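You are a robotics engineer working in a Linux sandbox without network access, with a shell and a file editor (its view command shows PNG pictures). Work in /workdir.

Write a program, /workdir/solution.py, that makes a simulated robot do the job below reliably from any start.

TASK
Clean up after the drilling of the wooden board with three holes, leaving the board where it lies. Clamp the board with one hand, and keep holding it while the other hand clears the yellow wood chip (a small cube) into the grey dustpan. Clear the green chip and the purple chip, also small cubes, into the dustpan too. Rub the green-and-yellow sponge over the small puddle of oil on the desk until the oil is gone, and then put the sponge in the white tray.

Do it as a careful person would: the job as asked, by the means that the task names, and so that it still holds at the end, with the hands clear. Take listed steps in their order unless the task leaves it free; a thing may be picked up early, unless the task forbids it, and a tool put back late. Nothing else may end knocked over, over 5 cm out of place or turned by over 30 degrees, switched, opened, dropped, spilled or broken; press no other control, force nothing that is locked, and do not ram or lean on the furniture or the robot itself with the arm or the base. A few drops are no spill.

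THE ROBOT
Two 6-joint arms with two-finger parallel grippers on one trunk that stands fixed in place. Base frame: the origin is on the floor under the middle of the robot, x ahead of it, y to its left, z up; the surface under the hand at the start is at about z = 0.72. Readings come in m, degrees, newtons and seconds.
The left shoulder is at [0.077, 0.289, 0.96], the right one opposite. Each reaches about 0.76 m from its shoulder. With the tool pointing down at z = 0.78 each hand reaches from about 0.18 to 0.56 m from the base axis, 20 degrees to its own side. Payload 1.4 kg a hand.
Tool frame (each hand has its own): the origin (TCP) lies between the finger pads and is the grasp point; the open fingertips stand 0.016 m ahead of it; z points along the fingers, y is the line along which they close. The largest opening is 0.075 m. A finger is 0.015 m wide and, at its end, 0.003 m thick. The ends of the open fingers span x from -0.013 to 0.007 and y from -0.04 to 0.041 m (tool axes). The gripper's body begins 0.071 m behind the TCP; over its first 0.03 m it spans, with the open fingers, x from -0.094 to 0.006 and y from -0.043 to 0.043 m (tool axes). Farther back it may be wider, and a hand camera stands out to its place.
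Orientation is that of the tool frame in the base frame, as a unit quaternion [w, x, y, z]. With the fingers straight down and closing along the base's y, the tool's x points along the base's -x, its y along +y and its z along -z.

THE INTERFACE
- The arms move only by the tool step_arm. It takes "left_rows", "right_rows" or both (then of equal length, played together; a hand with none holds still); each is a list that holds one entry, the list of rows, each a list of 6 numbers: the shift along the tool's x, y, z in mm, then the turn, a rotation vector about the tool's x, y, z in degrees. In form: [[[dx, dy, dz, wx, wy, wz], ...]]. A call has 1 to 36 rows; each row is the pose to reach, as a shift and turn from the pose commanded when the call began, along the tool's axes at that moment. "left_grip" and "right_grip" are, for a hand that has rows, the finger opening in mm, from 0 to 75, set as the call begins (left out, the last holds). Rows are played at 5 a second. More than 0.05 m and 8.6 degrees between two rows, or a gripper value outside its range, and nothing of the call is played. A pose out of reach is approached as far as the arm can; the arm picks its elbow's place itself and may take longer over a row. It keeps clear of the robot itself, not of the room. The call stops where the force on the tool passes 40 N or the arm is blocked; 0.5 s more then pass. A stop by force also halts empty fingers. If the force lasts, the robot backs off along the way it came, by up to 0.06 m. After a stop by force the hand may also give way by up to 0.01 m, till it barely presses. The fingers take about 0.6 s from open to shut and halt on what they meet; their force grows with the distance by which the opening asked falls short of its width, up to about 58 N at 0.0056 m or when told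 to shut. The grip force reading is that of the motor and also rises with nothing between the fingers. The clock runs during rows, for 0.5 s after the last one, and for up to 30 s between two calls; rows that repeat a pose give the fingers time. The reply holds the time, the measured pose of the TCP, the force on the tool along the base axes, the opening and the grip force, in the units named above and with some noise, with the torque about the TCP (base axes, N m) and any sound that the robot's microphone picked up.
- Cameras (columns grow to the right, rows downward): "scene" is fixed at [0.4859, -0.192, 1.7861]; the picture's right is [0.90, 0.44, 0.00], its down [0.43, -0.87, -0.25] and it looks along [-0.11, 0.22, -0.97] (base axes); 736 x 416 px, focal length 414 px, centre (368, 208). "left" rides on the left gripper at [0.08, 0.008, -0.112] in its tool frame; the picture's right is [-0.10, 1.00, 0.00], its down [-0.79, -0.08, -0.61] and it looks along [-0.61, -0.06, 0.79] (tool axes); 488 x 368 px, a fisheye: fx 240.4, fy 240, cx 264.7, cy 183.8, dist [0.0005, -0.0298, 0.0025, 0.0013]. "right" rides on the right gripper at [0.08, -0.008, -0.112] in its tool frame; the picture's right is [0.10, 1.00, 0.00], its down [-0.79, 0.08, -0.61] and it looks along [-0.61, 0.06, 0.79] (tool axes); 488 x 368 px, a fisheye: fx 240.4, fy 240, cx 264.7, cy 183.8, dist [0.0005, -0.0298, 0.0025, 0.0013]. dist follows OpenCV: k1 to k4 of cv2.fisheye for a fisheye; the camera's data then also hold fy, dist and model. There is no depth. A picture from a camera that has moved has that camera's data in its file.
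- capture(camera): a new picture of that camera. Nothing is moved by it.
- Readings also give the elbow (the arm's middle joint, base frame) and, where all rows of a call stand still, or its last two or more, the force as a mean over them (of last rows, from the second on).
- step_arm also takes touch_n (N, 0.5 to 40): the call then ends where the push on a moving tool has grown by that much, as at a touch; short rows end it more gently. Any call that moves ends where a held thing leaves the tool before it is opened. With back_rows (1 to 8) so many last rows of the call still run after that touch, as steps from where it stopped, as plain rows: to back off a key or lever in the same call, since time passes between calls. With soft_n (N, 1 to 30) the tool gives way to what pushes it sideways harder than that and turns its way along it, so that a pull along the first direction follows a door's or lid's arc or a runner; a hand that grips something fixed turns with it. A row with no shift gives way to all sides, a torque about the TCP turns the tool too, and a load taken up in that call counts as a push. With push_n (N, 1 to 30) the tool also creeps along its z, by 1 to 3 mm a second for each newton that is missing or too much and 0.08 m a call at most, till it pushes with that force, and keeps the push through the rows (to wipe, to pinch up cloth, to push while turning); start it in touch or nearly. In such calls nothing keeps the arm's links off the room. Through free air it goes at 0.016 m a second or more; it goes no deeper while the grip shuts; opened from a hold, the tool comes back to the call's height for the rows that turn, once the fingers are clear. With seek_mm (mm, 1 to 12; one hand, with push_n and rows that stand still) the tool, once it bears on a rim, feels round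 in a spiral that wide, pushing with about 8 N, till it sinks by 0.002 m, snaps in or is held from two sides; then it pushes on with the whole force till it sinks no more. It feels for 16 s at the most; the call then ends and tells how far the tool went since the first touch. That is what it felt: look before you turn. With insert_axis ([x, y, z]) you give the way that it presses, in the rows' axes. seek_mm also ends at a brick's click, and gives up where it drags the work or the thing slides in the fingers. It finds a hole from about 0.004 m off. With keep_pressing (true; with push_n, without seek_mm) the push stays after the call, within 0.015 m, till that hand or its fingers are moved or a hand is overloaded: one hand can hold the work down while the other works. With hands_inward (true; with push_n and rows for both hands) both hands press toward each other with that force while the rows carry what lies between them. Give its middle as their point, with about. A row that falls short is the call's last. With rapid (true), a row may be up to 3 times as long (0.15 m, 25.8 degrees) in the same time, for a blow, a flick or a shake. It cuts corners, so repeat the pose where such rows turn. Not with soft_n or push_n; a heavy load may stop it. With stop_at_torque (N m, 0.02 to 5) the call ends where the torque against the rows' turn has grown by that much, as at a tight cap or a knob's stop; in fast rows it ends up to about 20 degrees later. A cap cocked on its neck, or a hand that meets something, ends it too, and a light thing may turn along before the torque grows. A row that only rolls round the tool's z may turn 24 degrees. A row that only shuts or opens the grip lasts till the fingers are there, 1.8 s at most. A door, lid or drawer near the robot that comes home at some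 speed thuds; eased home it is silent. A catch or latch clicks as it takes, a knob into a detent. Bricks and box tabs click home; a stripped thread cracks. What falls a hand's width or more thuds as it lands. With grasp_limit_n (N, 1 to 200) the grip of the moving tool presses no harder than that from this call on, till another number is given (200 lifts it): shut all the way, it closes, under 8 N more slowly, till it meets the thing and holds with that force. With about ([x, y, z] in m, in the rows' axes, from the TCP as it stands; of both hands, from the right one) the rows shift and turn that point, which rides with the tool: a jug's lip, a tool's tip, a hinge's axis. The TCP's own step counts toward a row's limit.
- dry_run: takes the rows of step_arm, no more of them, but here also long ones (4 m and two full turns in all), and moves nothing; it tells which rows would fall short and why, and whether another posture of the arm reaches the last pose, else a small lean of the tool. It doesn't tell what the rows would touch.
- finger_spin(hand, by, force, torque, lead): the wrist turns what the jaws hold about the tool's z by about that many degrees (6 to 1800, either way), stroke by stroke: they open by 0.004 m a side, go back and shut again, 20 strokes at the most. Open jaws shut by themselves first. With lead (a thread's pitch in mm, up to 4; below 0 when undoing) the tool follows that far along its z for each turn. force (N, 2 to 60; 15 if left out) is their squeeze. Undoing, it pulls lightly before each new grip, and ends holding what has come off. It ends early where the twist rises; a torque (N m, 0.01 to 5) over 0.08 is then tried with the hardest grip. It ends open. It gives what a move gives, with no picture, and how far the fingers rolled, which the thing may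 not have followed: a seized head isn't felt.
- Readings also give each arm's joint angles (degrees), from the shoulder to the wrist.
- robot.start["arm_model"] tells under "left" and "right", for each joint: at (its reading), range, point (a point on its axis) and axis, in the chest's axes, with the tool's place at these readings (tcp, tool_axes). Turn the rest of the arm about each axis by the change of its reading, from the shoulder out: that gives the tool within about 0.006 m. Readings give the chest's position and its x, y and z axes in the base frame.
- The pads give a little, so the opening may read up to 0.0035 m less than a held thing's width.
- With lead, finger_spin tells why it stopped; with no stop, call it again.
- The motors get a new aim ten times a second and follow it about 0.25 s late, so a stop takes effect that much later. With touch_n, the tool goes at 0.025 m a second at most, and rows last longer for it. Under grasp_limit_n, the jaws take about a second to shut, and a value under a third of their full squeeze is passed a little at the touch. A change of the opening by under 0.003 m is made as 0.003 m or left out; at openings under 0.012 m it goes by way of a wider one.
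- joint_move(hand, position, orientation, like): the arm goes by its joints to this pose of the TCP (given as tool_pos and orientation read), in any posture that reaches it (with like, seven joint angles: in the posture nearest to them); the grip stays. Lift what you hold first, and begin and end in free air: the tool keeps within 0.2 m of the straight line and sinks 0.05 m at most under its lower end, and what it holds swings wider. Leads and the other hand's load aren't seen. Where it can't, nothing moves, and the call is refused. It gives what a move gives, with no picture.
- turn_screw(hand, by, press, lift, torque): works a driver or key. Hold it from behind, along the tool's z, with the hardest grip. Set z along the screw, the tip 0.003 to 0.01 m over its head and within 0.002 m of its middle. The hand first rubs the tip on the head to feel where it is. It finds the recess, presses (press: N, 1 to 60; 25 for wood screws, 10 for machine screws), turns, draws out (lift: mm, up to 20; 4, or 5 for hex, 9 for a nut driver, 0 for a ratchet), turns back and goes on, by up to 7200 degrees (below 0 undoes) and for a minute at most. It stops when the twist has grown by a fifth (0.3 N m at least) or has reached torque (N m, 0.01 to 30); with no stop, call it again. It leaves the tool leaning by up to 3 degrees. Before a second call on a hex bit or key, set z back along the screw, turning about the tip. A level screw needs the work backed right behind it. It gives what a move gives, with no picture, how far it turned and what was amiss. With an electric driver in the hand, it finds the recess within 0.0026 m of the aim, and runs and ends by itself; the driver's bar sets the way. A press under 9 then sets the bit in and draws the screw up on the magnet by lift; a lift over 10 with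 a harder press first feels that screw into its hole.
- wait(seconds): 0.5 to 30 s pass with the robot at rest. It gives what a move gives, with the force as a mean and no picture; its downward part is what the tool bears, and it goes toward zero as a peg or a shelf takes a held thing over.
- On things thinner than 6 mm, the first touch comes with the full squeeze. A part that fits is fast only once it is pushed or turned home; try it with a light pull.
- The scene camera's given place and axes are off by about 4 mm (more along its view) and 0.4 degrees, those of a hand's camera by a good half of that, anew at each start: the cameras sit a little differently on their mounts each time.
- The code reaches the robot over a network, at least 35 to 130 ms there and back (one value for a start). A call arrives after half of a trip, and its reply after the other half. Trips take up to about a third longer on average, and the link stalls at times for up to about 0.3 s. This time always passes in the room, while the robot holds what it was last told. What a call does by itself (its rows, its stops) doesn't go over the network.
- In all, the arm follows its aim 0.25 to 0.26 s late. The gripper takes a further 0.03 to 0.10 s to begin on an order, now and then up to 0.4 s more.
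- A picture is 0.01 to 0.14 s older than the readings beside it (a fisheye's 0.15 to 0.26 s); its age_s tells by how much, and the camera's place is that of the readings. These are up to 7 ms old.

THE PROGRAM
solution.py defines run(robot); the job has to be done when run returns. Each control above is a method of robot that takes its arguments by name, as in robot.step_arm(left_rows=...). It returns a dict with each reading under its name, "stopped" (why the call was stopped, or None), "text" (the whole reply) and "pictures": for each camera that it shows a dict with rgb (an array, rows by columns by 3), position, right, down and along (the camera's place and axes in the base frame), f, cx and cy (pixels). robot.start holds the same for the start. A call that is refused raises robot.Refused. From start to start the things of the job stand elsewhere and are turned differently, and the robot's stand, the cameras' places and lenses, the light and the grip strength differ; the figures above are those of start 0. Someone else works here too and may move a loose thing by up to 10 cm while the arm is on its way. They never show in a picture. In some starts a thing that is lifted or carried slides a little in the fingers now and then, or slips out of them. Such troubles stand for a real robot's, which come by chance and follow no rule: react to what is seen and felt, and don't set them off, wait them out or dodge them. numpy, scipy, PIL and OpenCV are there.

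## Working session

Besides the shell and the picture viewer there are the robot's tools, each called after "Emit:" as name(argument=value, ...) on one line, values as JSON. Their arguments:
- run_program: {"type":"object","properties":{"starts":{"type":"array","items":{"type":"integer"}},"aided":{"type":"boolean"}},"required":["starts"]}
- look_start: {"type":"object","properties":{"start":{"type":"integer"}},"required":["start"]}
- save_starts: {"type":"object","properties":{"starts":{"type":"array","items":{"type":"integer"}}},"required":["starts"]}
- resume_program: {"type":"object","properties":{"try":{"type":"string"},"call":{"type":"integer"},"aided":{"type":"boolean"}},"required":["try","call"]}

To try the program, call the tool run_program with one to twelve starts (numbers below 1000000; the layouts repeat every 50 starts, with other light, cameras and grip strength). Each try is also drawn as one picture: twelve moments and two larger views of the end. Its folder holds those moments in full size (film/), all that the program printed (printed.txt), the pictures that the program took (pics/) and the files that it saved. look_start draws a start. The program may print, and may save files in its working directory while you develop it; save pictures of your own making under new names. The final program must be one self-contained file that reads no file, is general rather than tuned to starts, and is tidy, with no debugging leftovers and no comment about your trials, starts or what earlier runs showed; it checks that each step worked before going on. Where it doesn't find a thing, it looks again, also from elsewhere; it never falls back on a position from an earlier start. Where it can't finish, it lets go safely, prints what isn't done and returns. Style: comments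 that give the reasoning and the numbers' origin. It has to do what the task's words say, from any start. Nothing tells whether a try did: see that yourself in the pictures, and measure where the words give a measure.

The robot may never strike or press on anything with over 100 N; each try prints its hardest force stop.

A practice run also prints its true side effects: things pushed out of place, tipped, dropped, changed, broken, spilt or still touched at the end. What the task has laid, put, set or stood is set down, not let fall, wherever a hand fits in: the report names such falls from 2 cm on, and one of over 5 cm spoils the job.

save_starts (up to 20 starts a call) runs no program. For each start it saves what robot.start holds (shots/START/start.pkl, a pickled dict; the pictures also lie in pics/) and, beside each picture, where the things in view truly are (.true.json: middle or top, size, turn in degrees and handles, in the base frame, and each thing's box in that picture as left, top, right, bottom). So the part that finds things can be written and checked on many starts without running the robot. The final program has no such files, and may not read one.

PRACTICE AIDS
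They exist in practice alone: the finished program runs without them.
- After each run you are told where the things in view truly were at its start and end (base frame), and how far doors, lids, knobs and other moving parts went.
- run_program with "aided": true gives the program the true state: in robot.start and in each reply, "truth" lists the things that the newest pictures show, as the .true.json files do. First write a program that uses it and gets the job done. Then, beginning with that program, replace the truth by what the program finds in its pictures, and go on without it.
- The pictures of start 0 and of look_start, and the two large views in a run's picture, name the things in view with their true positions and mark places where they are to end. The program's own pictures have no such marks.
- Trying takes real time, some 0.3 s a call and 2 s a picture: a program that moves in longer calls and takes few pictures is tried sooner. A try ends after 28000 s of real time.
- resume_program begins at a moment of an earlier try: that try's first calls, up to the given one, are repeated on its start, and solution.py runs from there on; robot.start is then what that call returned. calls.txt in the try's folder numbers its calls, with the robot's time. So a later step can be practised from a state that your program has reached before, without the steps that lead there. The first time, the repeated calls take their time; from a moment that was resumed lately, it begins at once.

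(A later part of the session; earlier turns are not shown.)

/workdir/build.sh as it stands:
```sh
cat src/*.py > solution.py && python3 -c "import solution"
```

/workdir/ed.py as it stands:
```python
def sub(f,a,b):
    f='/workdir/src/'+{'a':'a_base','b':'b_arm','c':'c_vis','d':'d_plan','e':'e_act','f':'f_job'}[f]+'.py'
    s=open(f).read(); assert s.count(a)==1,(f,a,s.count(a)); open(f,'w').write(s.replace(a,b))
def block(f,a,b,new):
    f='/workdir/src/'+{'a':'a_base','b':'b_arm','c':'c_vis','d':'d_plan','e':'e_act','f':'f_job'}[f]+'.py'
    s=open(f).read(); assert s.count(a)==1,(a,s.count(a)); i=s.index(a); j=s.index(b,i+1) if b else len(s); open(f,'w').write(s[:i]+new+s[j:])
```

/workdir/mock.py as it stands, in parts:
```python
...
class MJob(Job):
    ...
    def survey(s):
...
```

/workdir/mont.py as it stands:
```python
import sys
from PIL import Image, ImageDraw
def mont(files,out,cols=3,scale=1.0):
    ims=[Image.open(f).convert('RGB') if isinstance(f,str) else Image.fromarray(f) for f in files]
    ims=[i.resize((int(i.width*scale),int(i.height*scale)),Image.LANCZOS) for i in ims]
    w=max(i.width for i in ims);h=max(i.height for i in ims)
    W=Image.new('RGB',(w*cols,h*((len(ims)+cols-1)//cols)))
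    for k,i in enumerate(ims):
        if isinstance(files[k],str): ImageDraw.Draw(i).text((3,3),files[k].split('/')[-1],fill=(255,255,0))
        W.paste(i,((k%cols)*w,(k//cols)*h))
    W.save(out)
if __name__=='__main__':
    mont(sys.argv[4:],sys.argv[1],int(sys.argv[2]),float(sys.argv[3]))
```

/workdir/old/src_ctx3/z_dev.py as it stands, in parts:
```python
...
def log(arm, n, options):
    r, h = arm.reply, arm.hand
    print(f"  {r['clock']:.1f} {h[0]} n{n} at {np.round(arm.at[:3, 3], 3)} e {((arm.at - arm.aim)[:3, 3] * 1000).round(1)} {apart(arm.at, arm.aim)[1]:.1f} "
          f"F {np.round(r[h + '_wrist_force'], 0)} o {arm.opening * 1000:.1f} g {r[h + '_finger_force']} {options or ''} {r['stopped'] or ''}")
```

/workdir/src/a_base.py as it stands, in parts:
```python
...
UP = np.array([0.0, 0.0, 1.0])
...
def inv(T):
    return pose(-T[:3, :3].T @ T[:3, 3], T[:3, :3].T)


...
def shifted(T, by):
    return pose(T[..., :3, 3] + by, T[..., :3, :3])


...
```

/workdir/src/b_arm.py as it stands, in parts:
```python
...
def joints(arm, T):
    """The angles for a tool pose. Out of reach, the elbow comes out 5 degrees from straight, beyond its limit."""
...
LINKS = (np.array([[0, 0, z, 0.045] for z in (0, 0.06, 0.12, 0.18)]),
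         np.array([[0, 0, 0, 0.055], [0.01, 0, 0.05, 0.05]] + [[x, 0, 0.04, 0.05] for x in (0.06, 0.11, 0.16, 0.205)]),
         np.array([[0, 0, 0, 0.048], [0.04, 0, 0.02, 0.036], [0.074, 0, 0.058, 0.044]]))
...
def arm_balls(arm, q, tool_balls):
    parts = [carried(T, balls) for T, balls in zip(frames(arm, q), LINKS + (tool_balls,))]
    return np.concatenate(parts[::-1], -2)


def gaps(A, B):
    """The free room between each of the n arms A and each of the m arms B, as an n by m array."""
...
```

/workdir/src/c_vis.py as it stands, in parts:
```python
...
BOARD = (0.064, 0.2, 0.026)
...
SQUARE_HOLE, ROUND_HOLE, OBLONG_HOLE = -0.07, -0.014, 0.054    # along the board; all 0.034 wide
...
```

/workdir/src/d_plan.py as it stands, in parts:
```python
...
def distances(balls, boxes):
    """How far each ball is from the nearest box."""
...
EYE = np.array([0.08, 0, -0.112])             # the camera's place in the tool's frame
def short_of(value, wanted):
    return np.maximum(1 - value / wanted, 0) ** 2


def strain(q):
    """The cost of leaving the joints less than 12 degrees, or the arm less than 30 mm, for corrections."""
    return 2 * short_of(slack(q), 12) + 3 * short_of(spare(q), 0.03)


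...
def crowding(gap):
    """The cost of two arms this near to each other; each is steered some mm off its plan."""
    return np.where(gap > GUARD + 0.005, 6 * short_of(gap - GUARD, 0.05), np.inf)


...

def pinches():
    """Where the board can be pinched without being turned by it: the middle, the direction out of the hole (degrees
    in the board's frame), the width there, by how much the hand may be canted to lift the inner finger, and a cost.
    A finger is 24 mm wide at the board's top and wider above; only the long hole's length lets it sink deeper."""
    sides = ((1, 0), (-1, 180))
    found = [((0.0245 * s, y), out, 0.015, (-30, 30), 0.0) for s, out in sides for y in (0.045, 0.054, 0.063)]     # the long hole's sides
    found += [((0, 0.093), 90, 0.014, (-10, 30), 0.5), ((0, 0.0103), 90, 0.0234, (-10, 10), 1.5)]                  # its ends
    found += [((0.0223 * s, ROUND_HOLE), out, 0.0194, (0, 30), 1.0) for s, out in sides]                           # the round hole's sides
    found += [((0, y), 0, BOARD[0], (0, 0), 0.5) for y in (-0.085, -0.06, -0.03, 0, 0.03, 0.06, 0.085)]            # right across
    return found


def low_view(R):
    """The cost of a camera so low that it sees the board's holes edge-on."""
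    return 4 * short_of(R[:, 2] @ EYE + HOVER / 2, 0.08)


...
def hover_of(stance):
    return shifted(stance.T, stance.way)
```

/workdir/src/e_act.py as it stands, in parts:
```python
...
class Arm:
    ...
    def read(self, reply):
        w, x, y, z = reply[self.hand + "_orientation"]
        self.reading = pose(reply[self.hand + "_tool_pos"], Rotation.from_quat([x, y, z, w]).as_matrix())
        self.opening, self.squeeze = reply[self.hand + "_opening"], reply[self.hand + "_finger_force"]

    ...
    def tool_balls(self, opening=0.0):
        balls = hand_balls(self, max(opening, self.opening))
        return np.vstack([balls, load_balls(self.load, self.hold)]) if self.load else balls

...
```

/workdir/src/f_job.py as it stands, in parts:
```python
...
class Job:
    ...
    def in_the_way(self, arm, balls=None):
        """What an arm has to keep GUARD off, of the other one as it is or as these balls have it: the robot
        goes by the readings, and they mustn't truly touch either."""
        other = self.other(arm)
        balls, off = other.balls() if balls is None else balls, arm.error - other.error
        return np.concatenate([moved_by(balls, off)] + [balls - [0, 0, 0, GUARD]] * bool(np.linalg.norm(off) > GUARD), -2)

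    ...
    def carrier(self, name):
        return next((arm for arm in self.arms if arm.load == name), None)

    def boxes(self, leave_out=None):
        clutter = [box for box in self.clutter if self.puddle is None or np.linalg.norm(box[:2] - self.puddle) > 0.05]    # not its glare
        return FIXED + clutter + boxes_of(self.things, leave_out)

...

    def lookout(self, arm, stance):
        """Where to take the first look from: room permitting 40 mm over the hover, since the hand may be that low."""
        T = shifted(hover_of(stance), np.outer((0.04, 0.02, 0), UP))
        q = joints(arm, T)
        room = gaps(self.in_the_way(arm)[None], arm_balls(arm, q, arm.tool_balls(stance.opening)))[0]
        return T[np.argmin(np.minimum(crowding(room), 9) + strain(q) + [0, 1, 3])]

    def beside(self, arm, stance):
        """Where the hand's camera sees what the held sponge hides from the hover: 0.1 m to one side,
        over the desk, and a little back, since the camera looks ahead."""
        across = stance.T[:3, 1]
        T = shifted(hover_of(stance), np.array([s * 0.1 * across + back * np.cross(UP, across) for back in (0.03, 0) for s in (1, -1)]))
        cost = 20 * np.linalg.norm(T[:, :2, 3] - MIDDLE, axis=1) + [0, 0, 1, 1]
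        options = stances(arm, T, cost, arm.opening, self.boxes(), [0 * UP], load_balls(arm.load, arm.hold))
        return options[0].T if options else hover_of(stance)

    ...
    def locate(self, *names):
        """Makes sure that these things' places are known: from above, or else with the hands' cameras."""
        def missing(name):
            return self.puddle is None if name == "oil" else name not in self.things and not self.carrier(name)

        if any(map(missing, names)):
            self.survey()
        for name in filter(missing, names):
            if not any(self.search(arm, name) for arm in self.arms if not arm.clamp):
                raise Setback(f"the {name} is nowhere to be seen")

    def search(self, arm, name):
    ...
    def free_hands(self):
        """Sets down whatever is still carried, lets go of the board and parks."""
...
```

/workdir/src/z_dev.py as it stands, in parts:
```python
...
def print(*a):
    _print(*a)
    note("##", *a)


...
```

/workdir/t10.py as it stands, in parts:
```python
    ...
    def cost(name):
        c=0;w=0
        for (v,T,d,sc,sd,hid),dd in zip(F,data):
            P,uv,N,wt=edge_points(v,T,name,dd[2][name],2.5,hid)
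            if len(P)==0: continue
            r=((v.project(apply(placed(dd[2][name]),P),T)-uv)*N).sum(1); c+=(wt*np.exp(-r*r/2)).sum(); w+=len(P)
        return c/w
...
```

```bash
cd /workdir && cat src/z_dev.py | head -120; cat > t86.py <<'E'
import glob,re
for f in sorted(glob.glob('runs/04[1-6]_*/log.txt')):
    L=open(f).read().split('\n')
    for i,l in enumerate(L):
        if l.startswith('arrived board'):
            g=L[i+1]
            if 'BEAR' in g: continue
            m=re.search(r' o ([\d.]+) g ([\d.]+)',g)
            prev=[x for x in L[:i] if x.startswith('plan') and 'partner' in x]
            nxt=[x for x in L[i:] if x.startswith('plan')][:1]
            s=[x for x in L[i:] if x.startswith('sight yellow')][:2]
            op=re.search(r' o ([\d.]+)',L[i-1])
            if m and nxt and 'partner' in nxt[0]:
                c=re.findall(r'h([+-]\d+) l(-?\d+) c(-?\d+)',nxt[0])
                if abs(int(c[1][2]))>6: print(f[5:17],'open',op and op.group(1),'->',m.group(1),'pinch l,c',c[1][1:],'pick l',c[0][1],[re.sub(r'.*dz','dz',x)[:44] for x in s])
E
python t86.py
```

```text
# ---- DEV ONLY: logging wrappers
import time as _time
_LOG = open("log.txt", "w", buffering=1)
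_print = print


def note(*a):
    _print(*a, file=_LOG)


def print(*a):
    _print(*a)
    note("##", *a)


def _pl(p):
    return "(%.3f %.3f %.3f %.0f)" % (*p[:3], np.degrees(p[3]))


def _desc(T):
    R = T[:3, :3]; y = R[:, 1]; h = np.degrees(np.arctan2(-y[0], y[1])); M = turn(2, -np.radians(h)) @ R
    return "%s h%+.0f l%.0f c%.0f" % (T[:3, 3].round(3), h, np.degrees(np.arctan2(M[0, 2], -M[2, 2])), np.degrees(np.arcsin(y[2])))


class _Robot:
    def __init__(self, robot):
        self.r, self.start, self.Refused, self.n, self.last = robot, robot.start, robot.Refused, 0, robot.start

    def __getattr__(self, name):
        def call(**k):
            self.n += 1
            out = getattr(self.r, name)(**k)
            if name != "capture":
                self.last = out
            else:
                note(f"  [{self.n}] capture {k['camera']}")
            return out
        return call


def _wrap(cls, name, after=None, before=None):
    f = getattr(cls, name)

    def g(self, *a, **k):
        if before:
            before(self, *a, **k)
        t = _time.process_time()
        out = f(self, *a, **k)
        self._dt = _time.process_time() - t
        if after:
            after(self, out, *a, **k)
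        return out
    setattr(cls, name, g)


def _line(arm, n, e, out, o=()):
    r, h = arm.robot.last, arm.hand
    note(f"  [{arm.robot.n}] {r['clock']:.1f} {h[0]} n{n} at {np.round(arm.at[:3, 3], 3)} {e} "
         f"F {np.round(r[h + '_wrist_force'], 0)} o {arm.opening * 1000:.1f} g {arm.squeeze} {[k for k in o if k != 'insert_axis'] or ''} {(out or '')[:60]}")
    if "out of reach" in r["text"] or out and "left the tool" not in out:
        note("TEXT", " | ".join(l for l in r["text"].split("\n") if "reach" in l or "stop" in l or h + "_joint" in l or "sound" in l)[:400])
    for l in r["text"].split("\n"):
        if "sound" in l or "heard" in l:
            note("SOUND", l)


def _play(arm, out, poses, opening, gain):
    _line(arm, len(poses), f"e {((arm.at - poses[-1])[:3, 3] * 1000).round(1)} {apart(arm.at, poses[-1])[1]:.1f}", out)


def _step(arm, out, rows, opening=None, **o):
    if o:
        _line(arm, len(rows), "", out, o)


def _find(view, out, name, things, expected=None, least=0):
    if view.tool is not None:
        if out is None:
            note("sight", name, "NONE", getattr(view, "_share", None))
        elif expected is not None:
            d = out[0] - expected; per = SYMMETRY[name]
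            note("sight", name, (d[:3] * 1000).round(1), "%.1f" % ((np.degrees(d[3]) + per / 2) % per - per / 2), "dz %.1f" % ((out[1] @ inv(view.T) @ view.tool - view.tool)[2, 3] * 1000),
                 "tilt", np.degrees(rotvec(out[1][:3, :3] @ view.T[:3, :3].T)).round(1)[:2], "share %.2f" % view._share)


_wrap(Arm, "play", _play)
_wrap(Arm, "step", _step)
_wrap(Arm, "bear_down", lambda arm, out, f: _line(arm, 0, "BEAR lead %s" % np.degrees(arm.lead).round(1), None))
_wrap(Job, "draw_near", lambda j, out, arm, name, st: note("DRAWN", name, st.draw[:3, 3].round(3)))
_wrap(View, "fit", lambda v, out, *a: setattr(v, "_share", out[0]))
_wrap(View, "find", _find)
_wrap(Job, "survey", lambda j, out: note("survey", " ".join(k[:3] + _pl(v) for k, v in j.things.items()), "unseen", set(THINGS) - set(out), "oil", j.puddle, "clutter", len(j.clutter)))
_wrap(Job, "plan", lambda j, out, arm, name, *a: note("plan", arm.hand, name, "%.1f" % out[0], "%.1fs" % j._dt, out[1] and ("pick %.1f %s" % (out[1].cost, _desc(out[1].T))),
      out[2] and "partner %.1f %s gap %.0f" % (out[2].cost, _desc(out[2].T), 1000 * gaps(out[1].balls[None], out[2].balls[None])[0, 0])))
_route = route


def route(*a):
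    t = _time.process_time()
    out = _route(*a)
    if len(a) == 7 and (out is None or _time.process_time() - t > 1):
        note("route", a[0].hand, a[6], out and len(out), "%.1fs" % (_time.process_time() - t))
    return out


_wrap(Job, "approach", lambda j, out, arm, name, st: note("arrived", name, "error", (1000 * arm.error).round()))
_wrap(Job, "put", None, lambda j, arm, *a: note("put", arm.hand, arm.load))
_wrap(Job, "oil_left", lambda j, out, *a: note("oil", len(out), "open %.2f" % sample(j.scene.bare(j.things).astype(np.float32), j.scene.project(np.c_[j.puddle + 0.04 * turn(2, YAWS)[:, :2, 0], 0 * YAWS + DESK])).mean(), len(out) and ((out.min(0) - j.puddle).round(3), (out.max(0) - j.puddle).round(3))))


def run(robot):
    Job(_Robot(robot)).run()


_wrap(Job, "recover", None, lambda j: note("RECOVER", j.setbacks))
042_start553 open 34.9 -> 21.4 pinch l,c ('58', '-26') pick l 40 ['dz 4.6 tilt [-1.  -0.1] share 1.00', 'dz -4.9 tilt [1.  0.1] share 0.77']
042_start554 open 35.2 -> 16.6 pinch l,c ('41', '-9') pick l 50 ['dz 1.8 tilt [-0.8 -0.2] share 0.97', 'dz -1.0 tilt [0.  0.2] share 0.92']
042_start556 open 35.8 -> 16.0 pinch l,c ('16', '7') pick l 60 ['dz -29.9 tilt [4.6 0.5] share 1.00', 'dz -26.2 tilt [2.  2.8] share 0.96']
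042_start557 open 35.0 -> 19.1 pinch l,c ('35', '-21') pick l 50 ['dz -0.0 tilt [ 0.7 -1.8] share 1.00', 'dz 0.1 tilt [0.6 0. ] share 1.00']
042_start562 open 36.0 -> 20.6 pinch l,c ('16', '-30') pick l 60 ['dz -7.9 tilt [-0.1  2.6] share 0.64', 'dz -4.0 tilt [0.8 5.1] share 0.71']
042_start568 open 34.9 -> 19.8 pinch l,c ('32', '-20') pick l 55 ['dz -9.5 tilt [-0.5  0.5] share 0.82', 'dz -0.2 tilt [-0.5 -0.3] share 0.92']
042_start570 open 40.0 -> 19.1 pinch l,c ('16', '22') pick l 55 ['dz -20.5 tilt [ 0.1 -0.2] share 0.89', 'sight yellow NONE 0.43028795345319687']
042_start570 open 35.7 -> 14.8 pinch l,c ('26', '22') pick l 55 ['sight yellow NONE 0.43028795345319687', 'sight yellow NONE None']
042_start572 open 35.0 -> 19.2 pinch l,c ('30', '-16') pick l 65 ['dz -11.8 tilt [1.3 0.1] share 0.99', 'dz -1.2 tilt [-0.2  0.5] share 0.94']
042_start575 open 40.0 -> 20.0 pinch l,c ('30', '30') pick l 55 ['dz 7.7 tilt [-2.5 -0.2] share 0.69', 'dz 11.2 tilt [-0.2 -2. ] share 0.74']
042_start581 open 35.0 -> 19.5 pinch l,c ('39', '-30') pick l 55 ['dz -3.7 tilt [ 0.7 -0.1] share 0.95', 'dz -1.0 tilt [ 0.5 -1.2] share 0.98']
043_start613 open 35.0 -> 16.6 pinch l,c ('35', '-12') pick l 35 ['dz -1.1 tilt [-1.2  0.6] share 1.00', 'dz -1.4 tilt [-0.8  0.4] share 1.00']
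043_start622 open 35.1 -> 19.7 pinch l,c ('29', '-15') pick l 60 ['dz -13.6 tilt [ 1.  -0.1] share 1.00', 'dz 14.1 tilt [ 1.4 -2.5] share 0.93']
043_start622 open 36.0 -> 20.0 pinch l,c ('18', '19') pick l 20 ['dz 15.9 tilt [ 1.8 -0.5] share 1.00', 'dz -4.6 tilt [ 0.8 -0.7] share 1.00']
043_start627 open 43.9 -> 24.5 pinch l,c ('51', '-10') pick l 50 ['dz 11.4 tilt [-0.7 -1.2] share 1.00', 'dz -3.3 tilt [-0.1 -0.5] share 0.98']
046_start654 open 35.9 -> 15.8 pinch l,c ('20', '20') pick l 55 ['dz -9.5 tilt [0.1 1.6] share 0.73', 'dz 4.1 tilt [-1.9  1.5] share 0.67']
046_start663 open 34.9 -> 17.6 pinch l,c ('34', '-12') pick l 35 ['dz 3.3 tilt [-0.9  0.4] share 1.00', 'dz -1.4 tilt [-1.5 -0. ] share 1.00']
046_start670 open 36.0 -> 14.8 pinch l,c ('27', '23') pick l 55 ['dz -17.9 tilt [0.5 3.1] share 0.39', 'dz -8.6 tilt [-0.2  1.7] share 1.00']
046_start670 open 36.0 -> 14.8 pinch l,c ('28', '33') pick l 55 ['sight yellow NONE None', 'dz -14.0 tilt [0.5 1. ] share 0.96']
046_start670 open 35.2 -> 16.0 pinch l,c ('38', '-7') pick l 20 ['dz 2.7 tilt [0.2 0.3] share 1.00', 'dz -1.9 tilt [-0.6  0.4] share 1.00']
046_start672 open 35.0 -> 19.0 pinch l,c ('30', '-16') pick l 63 ['dz -13.3 tilt [1.4 0.4] share 1.00', 'dz -0.4 tilt [0.9 0.2] share 1.00']
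046_start675 open 40.2 -> 19.1 pinch l,c ('30', '31') pick l 55 ['dz 8.5 tilt [-1.8 -0.5] share 0.70', 'dz -8.2 tilt [-1.  1.] share 0.69']
046_start675 open 40.2 -> 21.8 pinch l,c ('32', '31') pick l 55 ['sight yellow NONE 0.3999307772593979', 'sight yellow NONE 0.2860359929355921']
046_start677 open 43.9 -> 23.4 pinch l,c ('51', '-10') pick l 50 ['dz 10.6 tilt [-0.1 -0.9] share 1.00', 'dz -1.0 tilt [-0.2 -0.9] share 0.97']
```

```bash
cd /workdir && cat src/e_act.py
```

```text
# ---------------------------------------------------------------- moving an arm

class Setback(Exception):
    """A step didn't work out; the text tells how."""


class Arm:
    """Its poses are given as the scene camera has things. The readings differ from that by up to 45 mm, which
    near the end of the reach decides; so the whole arm is taken to be shifted by what its own camera shows."""

    def __init__(self, robot, hand):
        self.robot, self.hand, self.side = robot, hand, 1 if hand == "left" else -1
        self.read(robot.start)
        self.error, self.errors = np.zeros(3), {}                # that shift: as taken now, and as last seen at each thing
        self.sighting = None                  # of its last look: how far the thing was turned, and the hand's true tilt
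        self.lead = np.zeros(6)               # by how much the joints' commands are ahead of their readings
        self.mount = inv(self.at) @ camera_pose(robot.start["pictures"][hand])
        self.desk = View(robot.start["pictures"][hand], mount=self.mount, opening=self.opening).desk      # its colour to this camera
        self.load, self.hold = None, None     # the thing in the fingers, and its pose in the tool's frame
        self.clamp, self.seat = None, None    # the stance in which it holds the board, and the reading there
        self.spread = self.opening            # the opening with which it came to the last thing
        self.hover = None                     # where to back away to, while the hand is down at a thing
        self.trail = []                       # the joint angles by which it has come here

    @property
    def at(self):
        return shifted(self.reading, self.error)

    @property
    def foot(self):
        return self.error + [0.06, 0.3 * self.side, 0.96]

    @property
    def rest(self):
        """A pose out of the scene camera's way."""
        return pose(self.foot + [0.21, 0.17 * self.side, 0.02], tool_rot(20 * self.side))

    def read(self, reply):
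        w, x, y, z = reply[self.hand + "_orientation"]
        self.reading = pose(reply[self.hand + "_tool_pos"], Rotation.from_quat([x, y, z, w]).as_matrix())
        self.opening, self.squeeze = reply[self.hand + "_opening"], reply[self.hand + "_finger_force"]

    def attend(self, name):
        """Reckons with the error last seen at this thing. Part of it changes with the posture, so for
        a new thing it is the mean so far, with one more of none."""
        if self.hover is None:
            self.error = self.errors.get(name, sum(self.errors.values(), np.zeros(3)) / (len(self.errors) + 1))

    def holds(self):
        """Whether the fingers still have what they took. The sponge pushes back with about 6 N;
        a chip is 30 to 42 mm across, and the board 14 mm at its thinnest."""
        if self.load == "sponge":
            return self.squeeze > 2
        if self.clamp and not self.clamp.shut:                   # pressing, they would sink if the board got away
            return apart(self.reading, self.seat)[0] < 0.006
        return (0.02 < self.opening < 0.046 if self.load else self.opening > 0.008) and self.squeeze > 3

    def tool_balls(self, opening=0.0):
        balls = hand_balls(self, max(opening, self.opening))
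        return np.vstack([balls, load_balls(self.load, self.hold)]) if self.load else balls

    def balls(self):
        return arm_balls(self, joints(self, self.at), self.tool_balls())

    def step(self, rows, opening=None, **options):
        """One call of step_arm. Tells why the robot stopped, if it did."""
        if opening is not None:
            options[self.hand + "_grip"] = opening * 1000
        reply = self.robot.step_arm(**{self.hand + "_rows": [np.round(rows, 3).tolist()]}, **options)
        self.read(reply)
        if reply["stopped"]:
            self.lead = np.zeros(6)
        return reply["stopped"]

    def run_through(self, aims, opening=None):
        """Commands these poses, the first of which is the present command."""
        steps = inv(aims[0]) @ aims[1:]
        return self.step(np.c_[steps[:, :3, 3] * 1000, np.degrees(rotvec(steps[:, :3, :3]))], opening)

    def play(self, poses, opening, gain):
        """Takes the reading through the poses. Each joint is commanded ahead by its friction; that lead
        changes sides within 0.2 degrees of turning back, and the gain is the share of that change which is made."""
        q = joints(self, np.array([self.at, *poses]))
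        ahead = self.lead
        aims = [frames(self, q[0] + ahead)[3]]
        for T, before, now in zip(poses, q, q[1:]):
            lag = friction(self, T)
            self.lead = np.clip(self.lead + lag * np.degrees(now - before) / 0.1, -lag, lag)
            aims += line(aims[-1], frames(self, now + ahead + gain * (self.lead - ahead))[3], 0.048, 8.4)    # a row's limits
        aims = np.array(aims + aims[-1:])     # the last one twice, to be at rest for a picture
        for i in range(0, len(aims) - 1, 24):                    # 24 rows turn by less than half a turn
            stopped = self.run_through(aims[i:i + 25], opening)
            if stopped or apart(aims[i:i + 25][-1], self.at)[0] > 0.04:
                return stopped or "it fell short"
        return None

    def follow(self, poses, opening=None, gain=1.0):
        for _ in range(5):
            stopped = self.play(poses, opening, gain)
            if self.load and not self.holds():
                raise Setback(f"the {self.hand} hand has lost the {self.load}")
            if not stopped:
                return
            if "left the tool" not in stopped:                   # the soft sponge sets that stop off while it is held
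                break
            nearest = np.argmin([apart(T, self.at)[0] for T in poses])
            poses = poses[min(nearest + 1, len(poses) - 1):]
        raise Setback(f"the {self.hand} arm was stopped: {stopped}")

    def settle(self, T, within=0.002):
        """Goes straight to T, and takes up what is left if that is more than wanted. The gain falls,
        since too little lead is made good by the next step, whereas too much swings to and fro."""
        before = np.inf
        for leeway, gain in zip(np.maximum(within, (0.002, 0.003, 0.004, 0.005)), (1, 0.85, 0.7, 0.7)):
            distance, angle = apart(self.at, T)
            if distance > max(0.8 * before, 0.007):              # it bears on something; more would only press harder
                return
            if distance > leeway or angle > 500 * leeway:
                self.follow(line(self.at, T, 0.012), gain=gain)
            before = distance

    def lower(self, T, doubt):
        """Sets the load down at T, whose height may be off by doubt: from there it sinks by up to 3 mm
        a row till the load bears. Unlike a stop at a touch, this isn't fooled by friction."""
        self.settle(shifted(T, doubt * UP), 0.004)
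        self.step(np.zeros((round(2 * doubt / 0.003) + 4, 6)), push_n=2, insert_axis=(-self.at[2, :3]).tolist())

    def bear_down(self, force):
        """Presses straight down until the next move. A command that just lies deeper won't do for that:
        the wrist is eight times as soft as the arm, and the hand would skid sideways."""
        q = joints(self, self.at)
        aims = q + self.lead + np.linspace(0, 1, 8)[[*range(8), 7, 7], None] * push_lead(self, q, force)
        if not self.run_through(frames(self, aims)[3]):
            self.lead = aims[-1] - joints(self, self.at)

    def grip(self, opening, force=200):
        self.step(np.zeros((1, 6)), opening, grasp_limit_n=force)

    def back_away(self):
        if self.hover is not None:
            hover, self.hover = self.hover, None
            self.settle(hover, 0.012)

    def view(self):
        picture = self.robot.capture(camera=self.hand)["pictures"][self.hand]
        load = carried(self.at, load_balls(self.load, self.hold)) if self.load else ()
        return View(picture, load, self.error, mount=self.mount, opening=self.opening, desk=self.desk)
```

```bash
cd /workdir && F=""; for r in 046_start654 046_start670 042_start562 043_start622 042_start553 042_start581 042_start568 042_start557; do F="$F $(ls runs/$r/pics/*left.png | sed -n 2p)"; done; echo $F; python mont.py v/a.png 4 0.8 $F; grep -A3 -B12 -m1 "arrived board" runs/046_start670/log.txt | cut -c1-180
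```

```text
runs/046_start654/pics/018_left.png runs/046_start670/pics/020_left.png runs/042_start562/pics/018_left.png runs/043_start622/pics/018_left.png runs/042_start553/pics/019_left.png runs/042_start581/pics/020_left.png runs/042_start568/pics/044_left.png runs/042_start557/pics/019_left.png
survey boa(0.488 -0.045 0.720 305) pan(0.437 0.221 0.720 351) tra(0.271 -0.274 0.720 130) spo(0.423 -0.269 0.720 104) yel(0.431 -0.085 0.746 82) gre(0.206 -0.002 0.720 79) pur(0.64
plan left yellow 6.5 2.6s pick 2.0 [ 0.421 -0.08   0.765] h-23 l55 c0 partner 1.1 [ 0.549 -0.036  0.751] h+35 l26 c20 gap 29
  [5] 17.9 r n27 at [ 0.549 -0.034  0.842] e [0.1 1.3 0.8] 0.1 F [-13.  -4.  -0.] o 36.0 g 0.0  
  [6] capture right
sight board [8.  5.9 0. ] -2.5 dz -1.1 tilt [-0.7 -1.6] share 1.00
  [7] 19.6 r n4 at [ 0.55  -0.039  0.802] e [ 1.1 -0.3  0.9] 0.4 F [-7. -3.  1.] o 36.0 g 0.2  
  [8] 20.9 r n3 at [ 0.55  -0.038  0.779] e [1.2 0.7 2.7] 0.3 F [-0. -0.  2.] o 36.0 g 0.0  
  [9] capture right
sight board [ 1.3 -3.4  0. ] -0.2 dz 0.5 tilt [-0.8 -0.6] share 1.00
  [10] 21.9 r n1 at [ 0.549 -0.039  0.775] e [-0.7 -0.3 -0.7] 0.3 F [1. 1. 1.] o 36.0 g 0.1  
  [11] 23.3 r n3 at [ 0.548 -0.039  0.747] e [-1.7 -0.3 -3.8] 0.9 F [ 3.  1. -1.] o 36.0 g 0.0  
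  [12] 24.3 r n1 at [ 0.549 -0.039  0.748] e [ 0.  -0.7 -2.7] 0.3 F [-2.  0. -1.] o 36.0 g 0.1  
arrived board error [-9. -2. -1.]
  [13] 26.0 r n1 at [ 0.553 -0.04   0.754]  F [-6. -1. -1.] o 14.8 g 18.4 ['grasp_limit_n'] 
plan left yellow 4.6 0.1s pick 1.3 [ 0.42  -0.082  0.765] h-16 l55 c0 partner 0.0 [ 0.553 -0.04   0.754] h+32 l27 c23 gap 27
  [15] 33.7 l n31 at [ 0.378 -0.068  0.845] e [ 5.2 -0.4  4.8] 0.5 F [ 1. -0.  3.] o 60.0 g 0.1  
```

View /workdir/v/a.png

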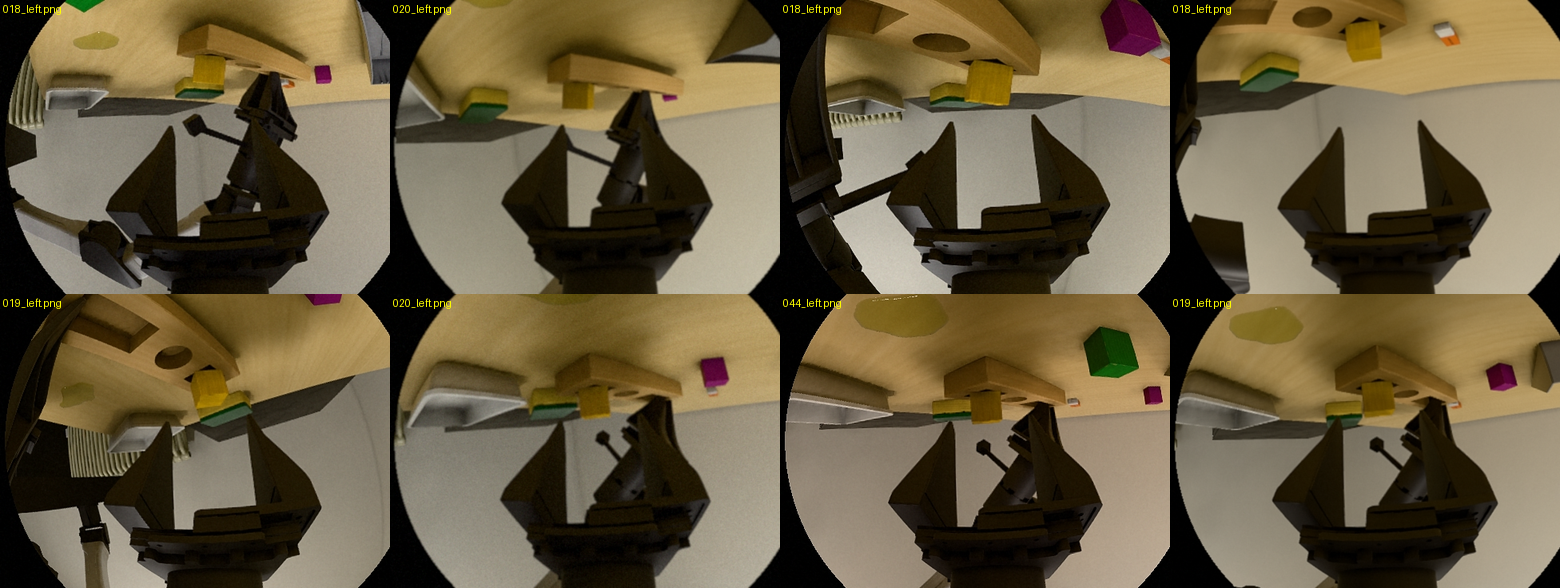

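```bash
cd /workdir && cp -r src old/src_046 && cat > e1.py <<'E'
from ed import *
block('d', 'def pinches():', 'def low_view', '''def pinches():
    """Where the board can be pinched without being turned by it: the middle, the direction out of the hole (degrees
    in the board's frame), the width there, by how much the hand may be canted outward, and a cost. Canted outward
    at a long side, it would roll the board onto that edge. A finger is 24 mm wide at the board's top and wider
    above; only the long hole's length lets it sink deeper."""
    sides = ((1, 0), (-1, 180))
    found = [((0.0245 * s, y), out, 0.015, (-30, 0), 0.0) for s, out in sides for y in (0.045, 0.054, 0.063)]      # the long hole's sides
    found += [((0, 0.093), 90, 0.014, (-10, 30), 0.5), ((0, 0.0103), 90, 0.0234, (-10, 10), 1.5)]                  # its ends
    found += [((0.0223 * s, ROUND_HOLE), out, 0.0194, (0, 0), 1.0) for s, out in sides]                            # the round hole's sides
    found += [((0, y), 0, BOARD[0], (0, 0), 0.5) for y in (-0.085, -0.06, -0.03, 0, 0.03, 0.06, 0.085)]            # right across
    return found


''')
block('f', '    def lookout(self', '    def beside(self', '''    def lookout(self, arm, stance):
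        """Where to take the first look from: room permitting 40 mm over the hover, since the hand may be that low.
        The picture ends 6 degrees off the fingers' line, so a leaning hand draws back rather than straight up."""
        back = -stance.T[:3, 2] / max(-stance.T[2, 2], 0.5)
        T = shifted(hover_of(stance), np.array([0 * UP] + [rise * way for rise in (0.02, 0.04) for way in (back, UP)]))
        x, _, z = (inv(T) @ stance.T)[:, :3, 3].T - EYE[:, None]
        q = joints(arm, T)
        balls = arm_balls(arm, q, arm.tool_balls(stance.opening))
        room = np.minimum(distances(balls[:, :-len(LINKS[0])], self.boxes()).min(1), 0.08)
        tight = np.minimum(crowding(gaps(self.in_the_way(arm)[None], balls)[0]), 9)
        return T[np.argmin(tight + strain(q) - 75 * room + 10 * short_of(0.1 - x / z, 0.3))]

''')
sub('f', '''            self.survey()
        for name in filter(missing, names):''', '''            self.survey()
        if any(map(missing, names)) and not self.carrier("yellow") and any(arm.clamp for arm in self.arms):
            self.free_hands()                 # the arm on the board may hide them
            self.survey()
        for name in filter(missing, names):''')
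E
python e1.py && sh build.sh && cat mock.py | head -70 && export OMP_NUM_THREADS=1 OPENBLAS_NUM_THREADS=1 && (time python mock.py 2 3 4 6 7 12 13 18 20 22 25 > m0.txt 2>&1 & python mock.py 27 28 30 31 33 35 39 40 43 44 > m1.txt 2>&1; wait); cut -c1-220 m0.txt m1.txt | head -70
```

```text
"""Kinematic dry run of the job's logic on the saved layouts."""
import sys,os,io
for f in ('a_base','b_arm','c_vis','d_plan','e_act','f_job'): exec(open(f'src/{f}.py').read())
exec(open('dev.py').read())
def _desc(T):
    R = T[:3, :3]; y = R[:, 1]; h = np.degrees(np.arctan2(-y[0], y[1])); M = turn(2, -np.radians(h)) @ R
    return "h%+.0f l%.0f" % (h, np.degrees(np.arctan2(M[0, 2], -M[2, 2]))) + (" c%.0f" % np.degrees(np.arcsin(y[2])) if abs(y[2]) > .05 else "")
import types
SIDE={'left':1,'right':-1}
H={h:types.SimpleNamespace(foot=np.array([.06,.3*v,.96]),side=v,error=np.zeros(3)) for h,v in SIDE.items()}
class Fake:
    class Refused(Exception): pass
    def __init__(s,n):
        s.start=pickle.load(open(f'shots/{n}/start.pkl','rb'));s.T={h:read_pose(s.start,h) for h in SIDE};s.A=dict(s.T);s.o={h:.075 for h in SIDE};s.g={h:0 for h in SIDE};s.t=0;s.calls=0
    def reply(s):
        r={'stopped':None}
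        for h in SIDE:
            x,y,z,w=Rotation.from_matrix(s.T[h][:3,:3]).as_quat();r.update({h+'_tool_pos':s.T[h][:3,3],h+'_orientation':[w,x,y,z],h+'_opening':s.o[h],h+'_finger_force':s.g[h]})
        return r
    def wait(s,seconds): return s.reply()
    def capture(s,camera): return {'pictures':s.start['pictures']}
    def step_arm(s,**k):
        s.calls+=1
        if k.get('keep_pressing'): s.notes.append('PRESS')
        for h in SIDE:
            if h+'_rows' in k:
                rows=np.array(k[h+'_rows'][0]);P=s.A[h]@pose(rows[:,:3]/1000,Rotation.from_rotvec(np.radians(rows[:,3:])).as_matrix());s.t+=len(P)/5+.5
                for A,B in zip([s.A[h]]+list(P),P):
                    d,a=apart(A,B)
                    if d>.05 or a>8.6: raise s.Refused(f'row {d} {a}')
                if slack(joints(H[h],P)).min()<-2: s.notes.append(f'reach{slack(joints(H[h],P)).min():.0f}')
                q=joints(H[h],s.T[h])
                for B,a in zip(P,joints(H[h],P)): d=friction(H[h],B);q=np.clip(q,a-d,a+d)
                s.A[h]=P[-1]
                if sys._getframe(3).f_code.co_name=='bear_down': s.notes.append('PRESS')
                elif rows.any(): s.T[h]=frames(H[h],q)[3]
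                if h+'_grip' in k:
                    g=k[h+'_grip']/1000;s.o[h]=g if g or k.get('grasp_limit_n',200)>100 else s.width;s.g[h]=10 if k.get('grasp_limit_n',200)<100 else 0
        return s.reply()
class MJob(Job):
    def spot(s,view,name,hidden=False):
        if name=='oil':
            if not Job.spot(s,view,name): s.puddle=apply(placed(s.truth["tray"]*[1,1,1,0]),[0,.2,0])[:2]
            return True
        if name not in s.things: s.things[name]=s.truth[name]
        return True
    def survey(s):
        out=Job.survey(s)
        if not hasattr(s,'first'):
            s.first=View(s.robot.start['pictures']['scene'],s.b0);th=dict(s.things)
            for k in th:
                f=s.first.find(k,th,th[k])
                if f: th[k]=f[0]
            s.cl=s.first.clutter(th);s.cl=s.cl[np.linalg.norm(s.cl[:,:2]-s.truth['tray'][:2],axis=1)>.08];s.puddle=None;keep=s.things;s.things=th;s.spot(s.first,'oil');s.things=keep
        s.scene,s.clutter=s.first,s.cl
        if CLEAN: s.scene.bare=lambda th,v=s.scene:View.bare(v,th)
        return out
    def sight(s,arm,name,stance,again=False,needed=True):
        s.robot.width=stance.shut or .03
        return stance.T
    def draw_near(s,arm,name,st):
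        p=s.things[name];m=st.draw;Job.draw_near(s,arm,name,st)
        T=m@placed(p);s.truth[name]=np.r_[T[:2,3],DESK,np.arctan2(T[1,0],T[0,0])];s.robot.notes.append(f"DRAW {1000*np.linalg.norm(T[:2,3]-p[:2]):.0f} {np.degrees(np.arctan2(m[1,0],m[0,0])):.0f} {_desc(st.T)}")
    def put(s,arm,spots,vessel=None):
        nm=arm.load;Job.put(s,arm,spots,vessel)
        if s.things[nm][2]==DESK: s.robot.notes.append(f"@{s.things[nm][:2].round(2)}")
    def oil_left(s,arm,stance):
        Job.oil_left(s,arm,stance)
        return np.zeros((0,2))
    def plan(s,arm,name,goals,partners=None):
Traceback (most recent call last):
  File "/workdir/mock.py", line 85, in <module>
    j.run()
    ~~~~~^^
  File "<string>", line 541, in run
  File "<string>", line 527, in attempt
  File "<string>", line 450, in clear
  File "<string>", line 318, in clamp
  File "<string>", line 299, in approach
  File "<string>", line 78, in lookout
  File "<string>", line 34, in inv
  File "<string>", line 28, in pose
ValueError: shape mismatch: objects cannot be broadcast to a single shape.  Mismatch is between arg 0 with shape (4, 3) and arg 1 with shape (4,).
Traceback (most recent call last):
  File "/workdir/mock.py", line 85, in <module>
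    j.run()
    ~~~~~^^
  File "<string>", line 541, in run
  File "<string>", line 527, in attempt
  File "<string>", line 450, in clear
  File "<string>", line 318, in clamp
  File "<string>", line 299, in approach
  File "<string>", line 78, in lookout
  File "<string>", line 34, in inv
  File "<string>", line 28, in pose
ValueError: shape mismatch: objects cannot be broadcast to a single shape.  Mismatch is between arg 0 with shape (4, 3) and arg 1 with shape (4,).
real	0m4.880s
user	0m4.407s
sys	0m0.412s
```

```bash
cd /workdir && cat > e1.py <<'E'
from ed import *
sub('f', "x, _, z = (inv(T) @ stance.T)[:, :3, 3].T - EYE[:, None]", "x, _, z = ((stance.T - T)[:, :3, 3] @ stance.T[:3, :3] - EYE).T")
E
python e1.py && sh build.sh && export OMP_NUM_THREADS=1 OPENBLAS_NUM_THREADS=1 && (time python mock.py 2 3 4 6 7 12 13 18 20 22 25 > m0.txt 2>&1 & python mock.py 27 28 30 31 33 35 39 40 43 44 > m1.txt 2>&1; wait); cut -c1-200 m0.txt m1.txt | head -70
```

```text
2 l:yel 8.5 h+2 l60 s26 gap18 [h+62 l25] | route0.042! 1s | route0.042! 1s | l:gre 0.9 | l:pur 5.2 h-30 l45 s11 | r:pur 2.7 | @[ 0.3  -0.18] | l:pur 1.6 | r:spo 1.2 | ok ['purple'] 12s
3 l:yel 11.7 h-104 l40 c10 s16 gap39 [h+16 l59 c-30] | l:gre 0.8 | l:pur 4.3 h+3 l41 c-20 s18 | r:pur 3.0 h+3 l40 s24 | @[0.39 0.12] | l:pur 0.8 | r:spo 1.2 | ok ['purple'] 10s
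4 l:yel 7.0 h-36 l45 s252 gap62 [h+99 l55 c-10] | l:gre 0.8 | l:pur 1.0 | r:spo 1.2 | ok  2s
6 l:yel 10.7 h-47 l60 c10 s59 gap21 [h-17 l5 c10] | Setback: the hand on the board is in the way | l:yel 10.6 h-47 l60 c10 s59 gap21 [h-17 l5 c10] | route0.042! 1s | route0.042! 1s | l:gre 0.8 | l:pur
7 l:yel 8.6 h-23 l60 s165 gap29 [h+97 l40] | l:gre 0.8 | l:pur 1.5 | r:spo 1.8 | ok  3s
12 l:yel 13.3 h-84 l55 s10 gap19 [h+36 l55 c10] | l:gre 0.8 | l:pur 5.5 h-69 l47 c20 s16 | r:pur 3.3 h+13 l42 c10 s26 | DRAW 80 0 h-69 l47 c20 | l:pur 1.5 | r:spo 1.2 | ok  7s
13 l:yel 1.4 gap55 [h+114 l35 c-10] | l:gre 0.8 | l:pur 12.6 h-58 l59 c20 s3 | r:pur 6.3 h+32 l54 c-10 s10 | DRAW 80 0 h+32 l54 c-10 | l:pur 4.5 h-50 l48 c10 s21 | r:pur 2.7 | @[ 0.45 -0.15] | l:pur 1
18 l:yel 9.1 h-20 l55 s164 gap20 [h-80 l-0 c10] | l:gre 0.8 | l:pur 1.0 | r:spo 1.2 | ok  4s
20 l:yel 8.4 h-2 l60 s132 gap18 [h+35 l30] | route0.042! 1s | l:gre 2.2 | l:pur 2.6 | r:spo 1.2 | ok  6s
22 l:yel 11.8 h-40 l63 c10 s8 gap57 [h+103 l37 c-20] | l:gre 0.8 | l:pur 4.3 h+19 l50 s21 | r:pur inf | r:spo 5.1 h+32 l35 s35 | l:spo inf | DRAW 80 -20 h+32 l35 | r:spo 1.3 | ok  4s
25 l:yel inf | l:yel 5.6 h-39 l55 s21 gap49 [h+37 l63 c40] | PRESS | l:gre 0.8 | l:pur 4.0 h-2 l51 c-10 s13 | r:pur 3.4 h-2 l50 s25 | @[ 0.51 -0.06] | l:pur 1.0 | r:spo 5.1 h+33 l35 s45 | l:spo inf | 
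27 l:yel 12.7 h-31 l50 s109 gap22 [h+89 l50 c-10] | l:gre 0.8 | l:pur 6.7 h-49 l56 c20 s14 | r:pur inf | DRAW 80 0 h-49 l56 c20 | l:pur 1.8 | r:spo 1.4 | ok  3s
28 l:yel inf | l:yel 3.4 h-57 l50 s118 gap38 [h-30 l0 c50] | PRESS | l:gre 0.8 | l:pur 5.0 h-50 l50 s17 | r:pur 2.6 | r:spo 1.3 | ok  10s
30 l:yel inf | l:yel 3.4 h-43 l45 s42 gap37 [h-10 l0 c50] | PRESS | l:gre 1.2 | l:pur inf | r:pur 3.8 h+43 l50 s26 | @[0.42 0.09] | l:pur 1.2 | r:spo 5.1 h-40 l30 s39 | l:spo inf | DRAW 25 35 h-40 l30
31 l:yel 9.2 h-26 l55 s65 gap17 [h-79 l0 c10] | l:gre 0.8 | l:pur 1.2 | r:spo 1.2 | ok  3s
33 l:yel 8.2 h-55 l60 s166 gap32 [h+72 l45] | l:gre 0.9 | l:pur 3.8 h+10 l50 s17 | r:spo 1.3 | ok  3s
35 l:yel inf | l:yel 3.3 h-42 l45 s72 gap37 [h-10 l0 c50] | PRESS | l:gre 0.8 | l:pur 1.6 | r:spo 1.2 | ok  11s
39 l:yel inf | l:yel 3.3 h-42 l45 s91 gap37 [h-10 l0 c50] | PRESS | l:gre 0.8 | l:pur 8.0 h-19 l50 c-10 s6 | r:pur 6.2 h+71 l56 c-20 s18 | r:spo 1.2 | ok  9s
40 l:yel 11.3 h-119 l35 c10 s24 gap35 [h+8 l55 c-10] | l:gre 0.8 | l:pur 1.6 | r:spo 2.1 | ok  5s
43 l:yel 2.5 gap62 [h+57 l35] | l:gre 1.2 | l:pur 5.7 h-3 l54 c-10 s13 | r:pur inf | DRAW 80 0 h-3 l54 c-10 | l:pur 1.6 | r:spo 1.2 | ok  5s
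44 l:yel inf | l:yel 3.4 h-55 l40 s84 gap35 [h-10 l0 c50] | PRESS | l:gre 0.8 | l:pur 4.9 h-86 l38 c20 s31 | r:pur 14.2 h+78 l61 c-30 s12 | DRAW 60 0 h-86 l38 c20 | l:pur 0.9 | r:spo 1.6 | ok  10s
real	1m22.399s
user	1m20.752s
sys	0m0.813s
```

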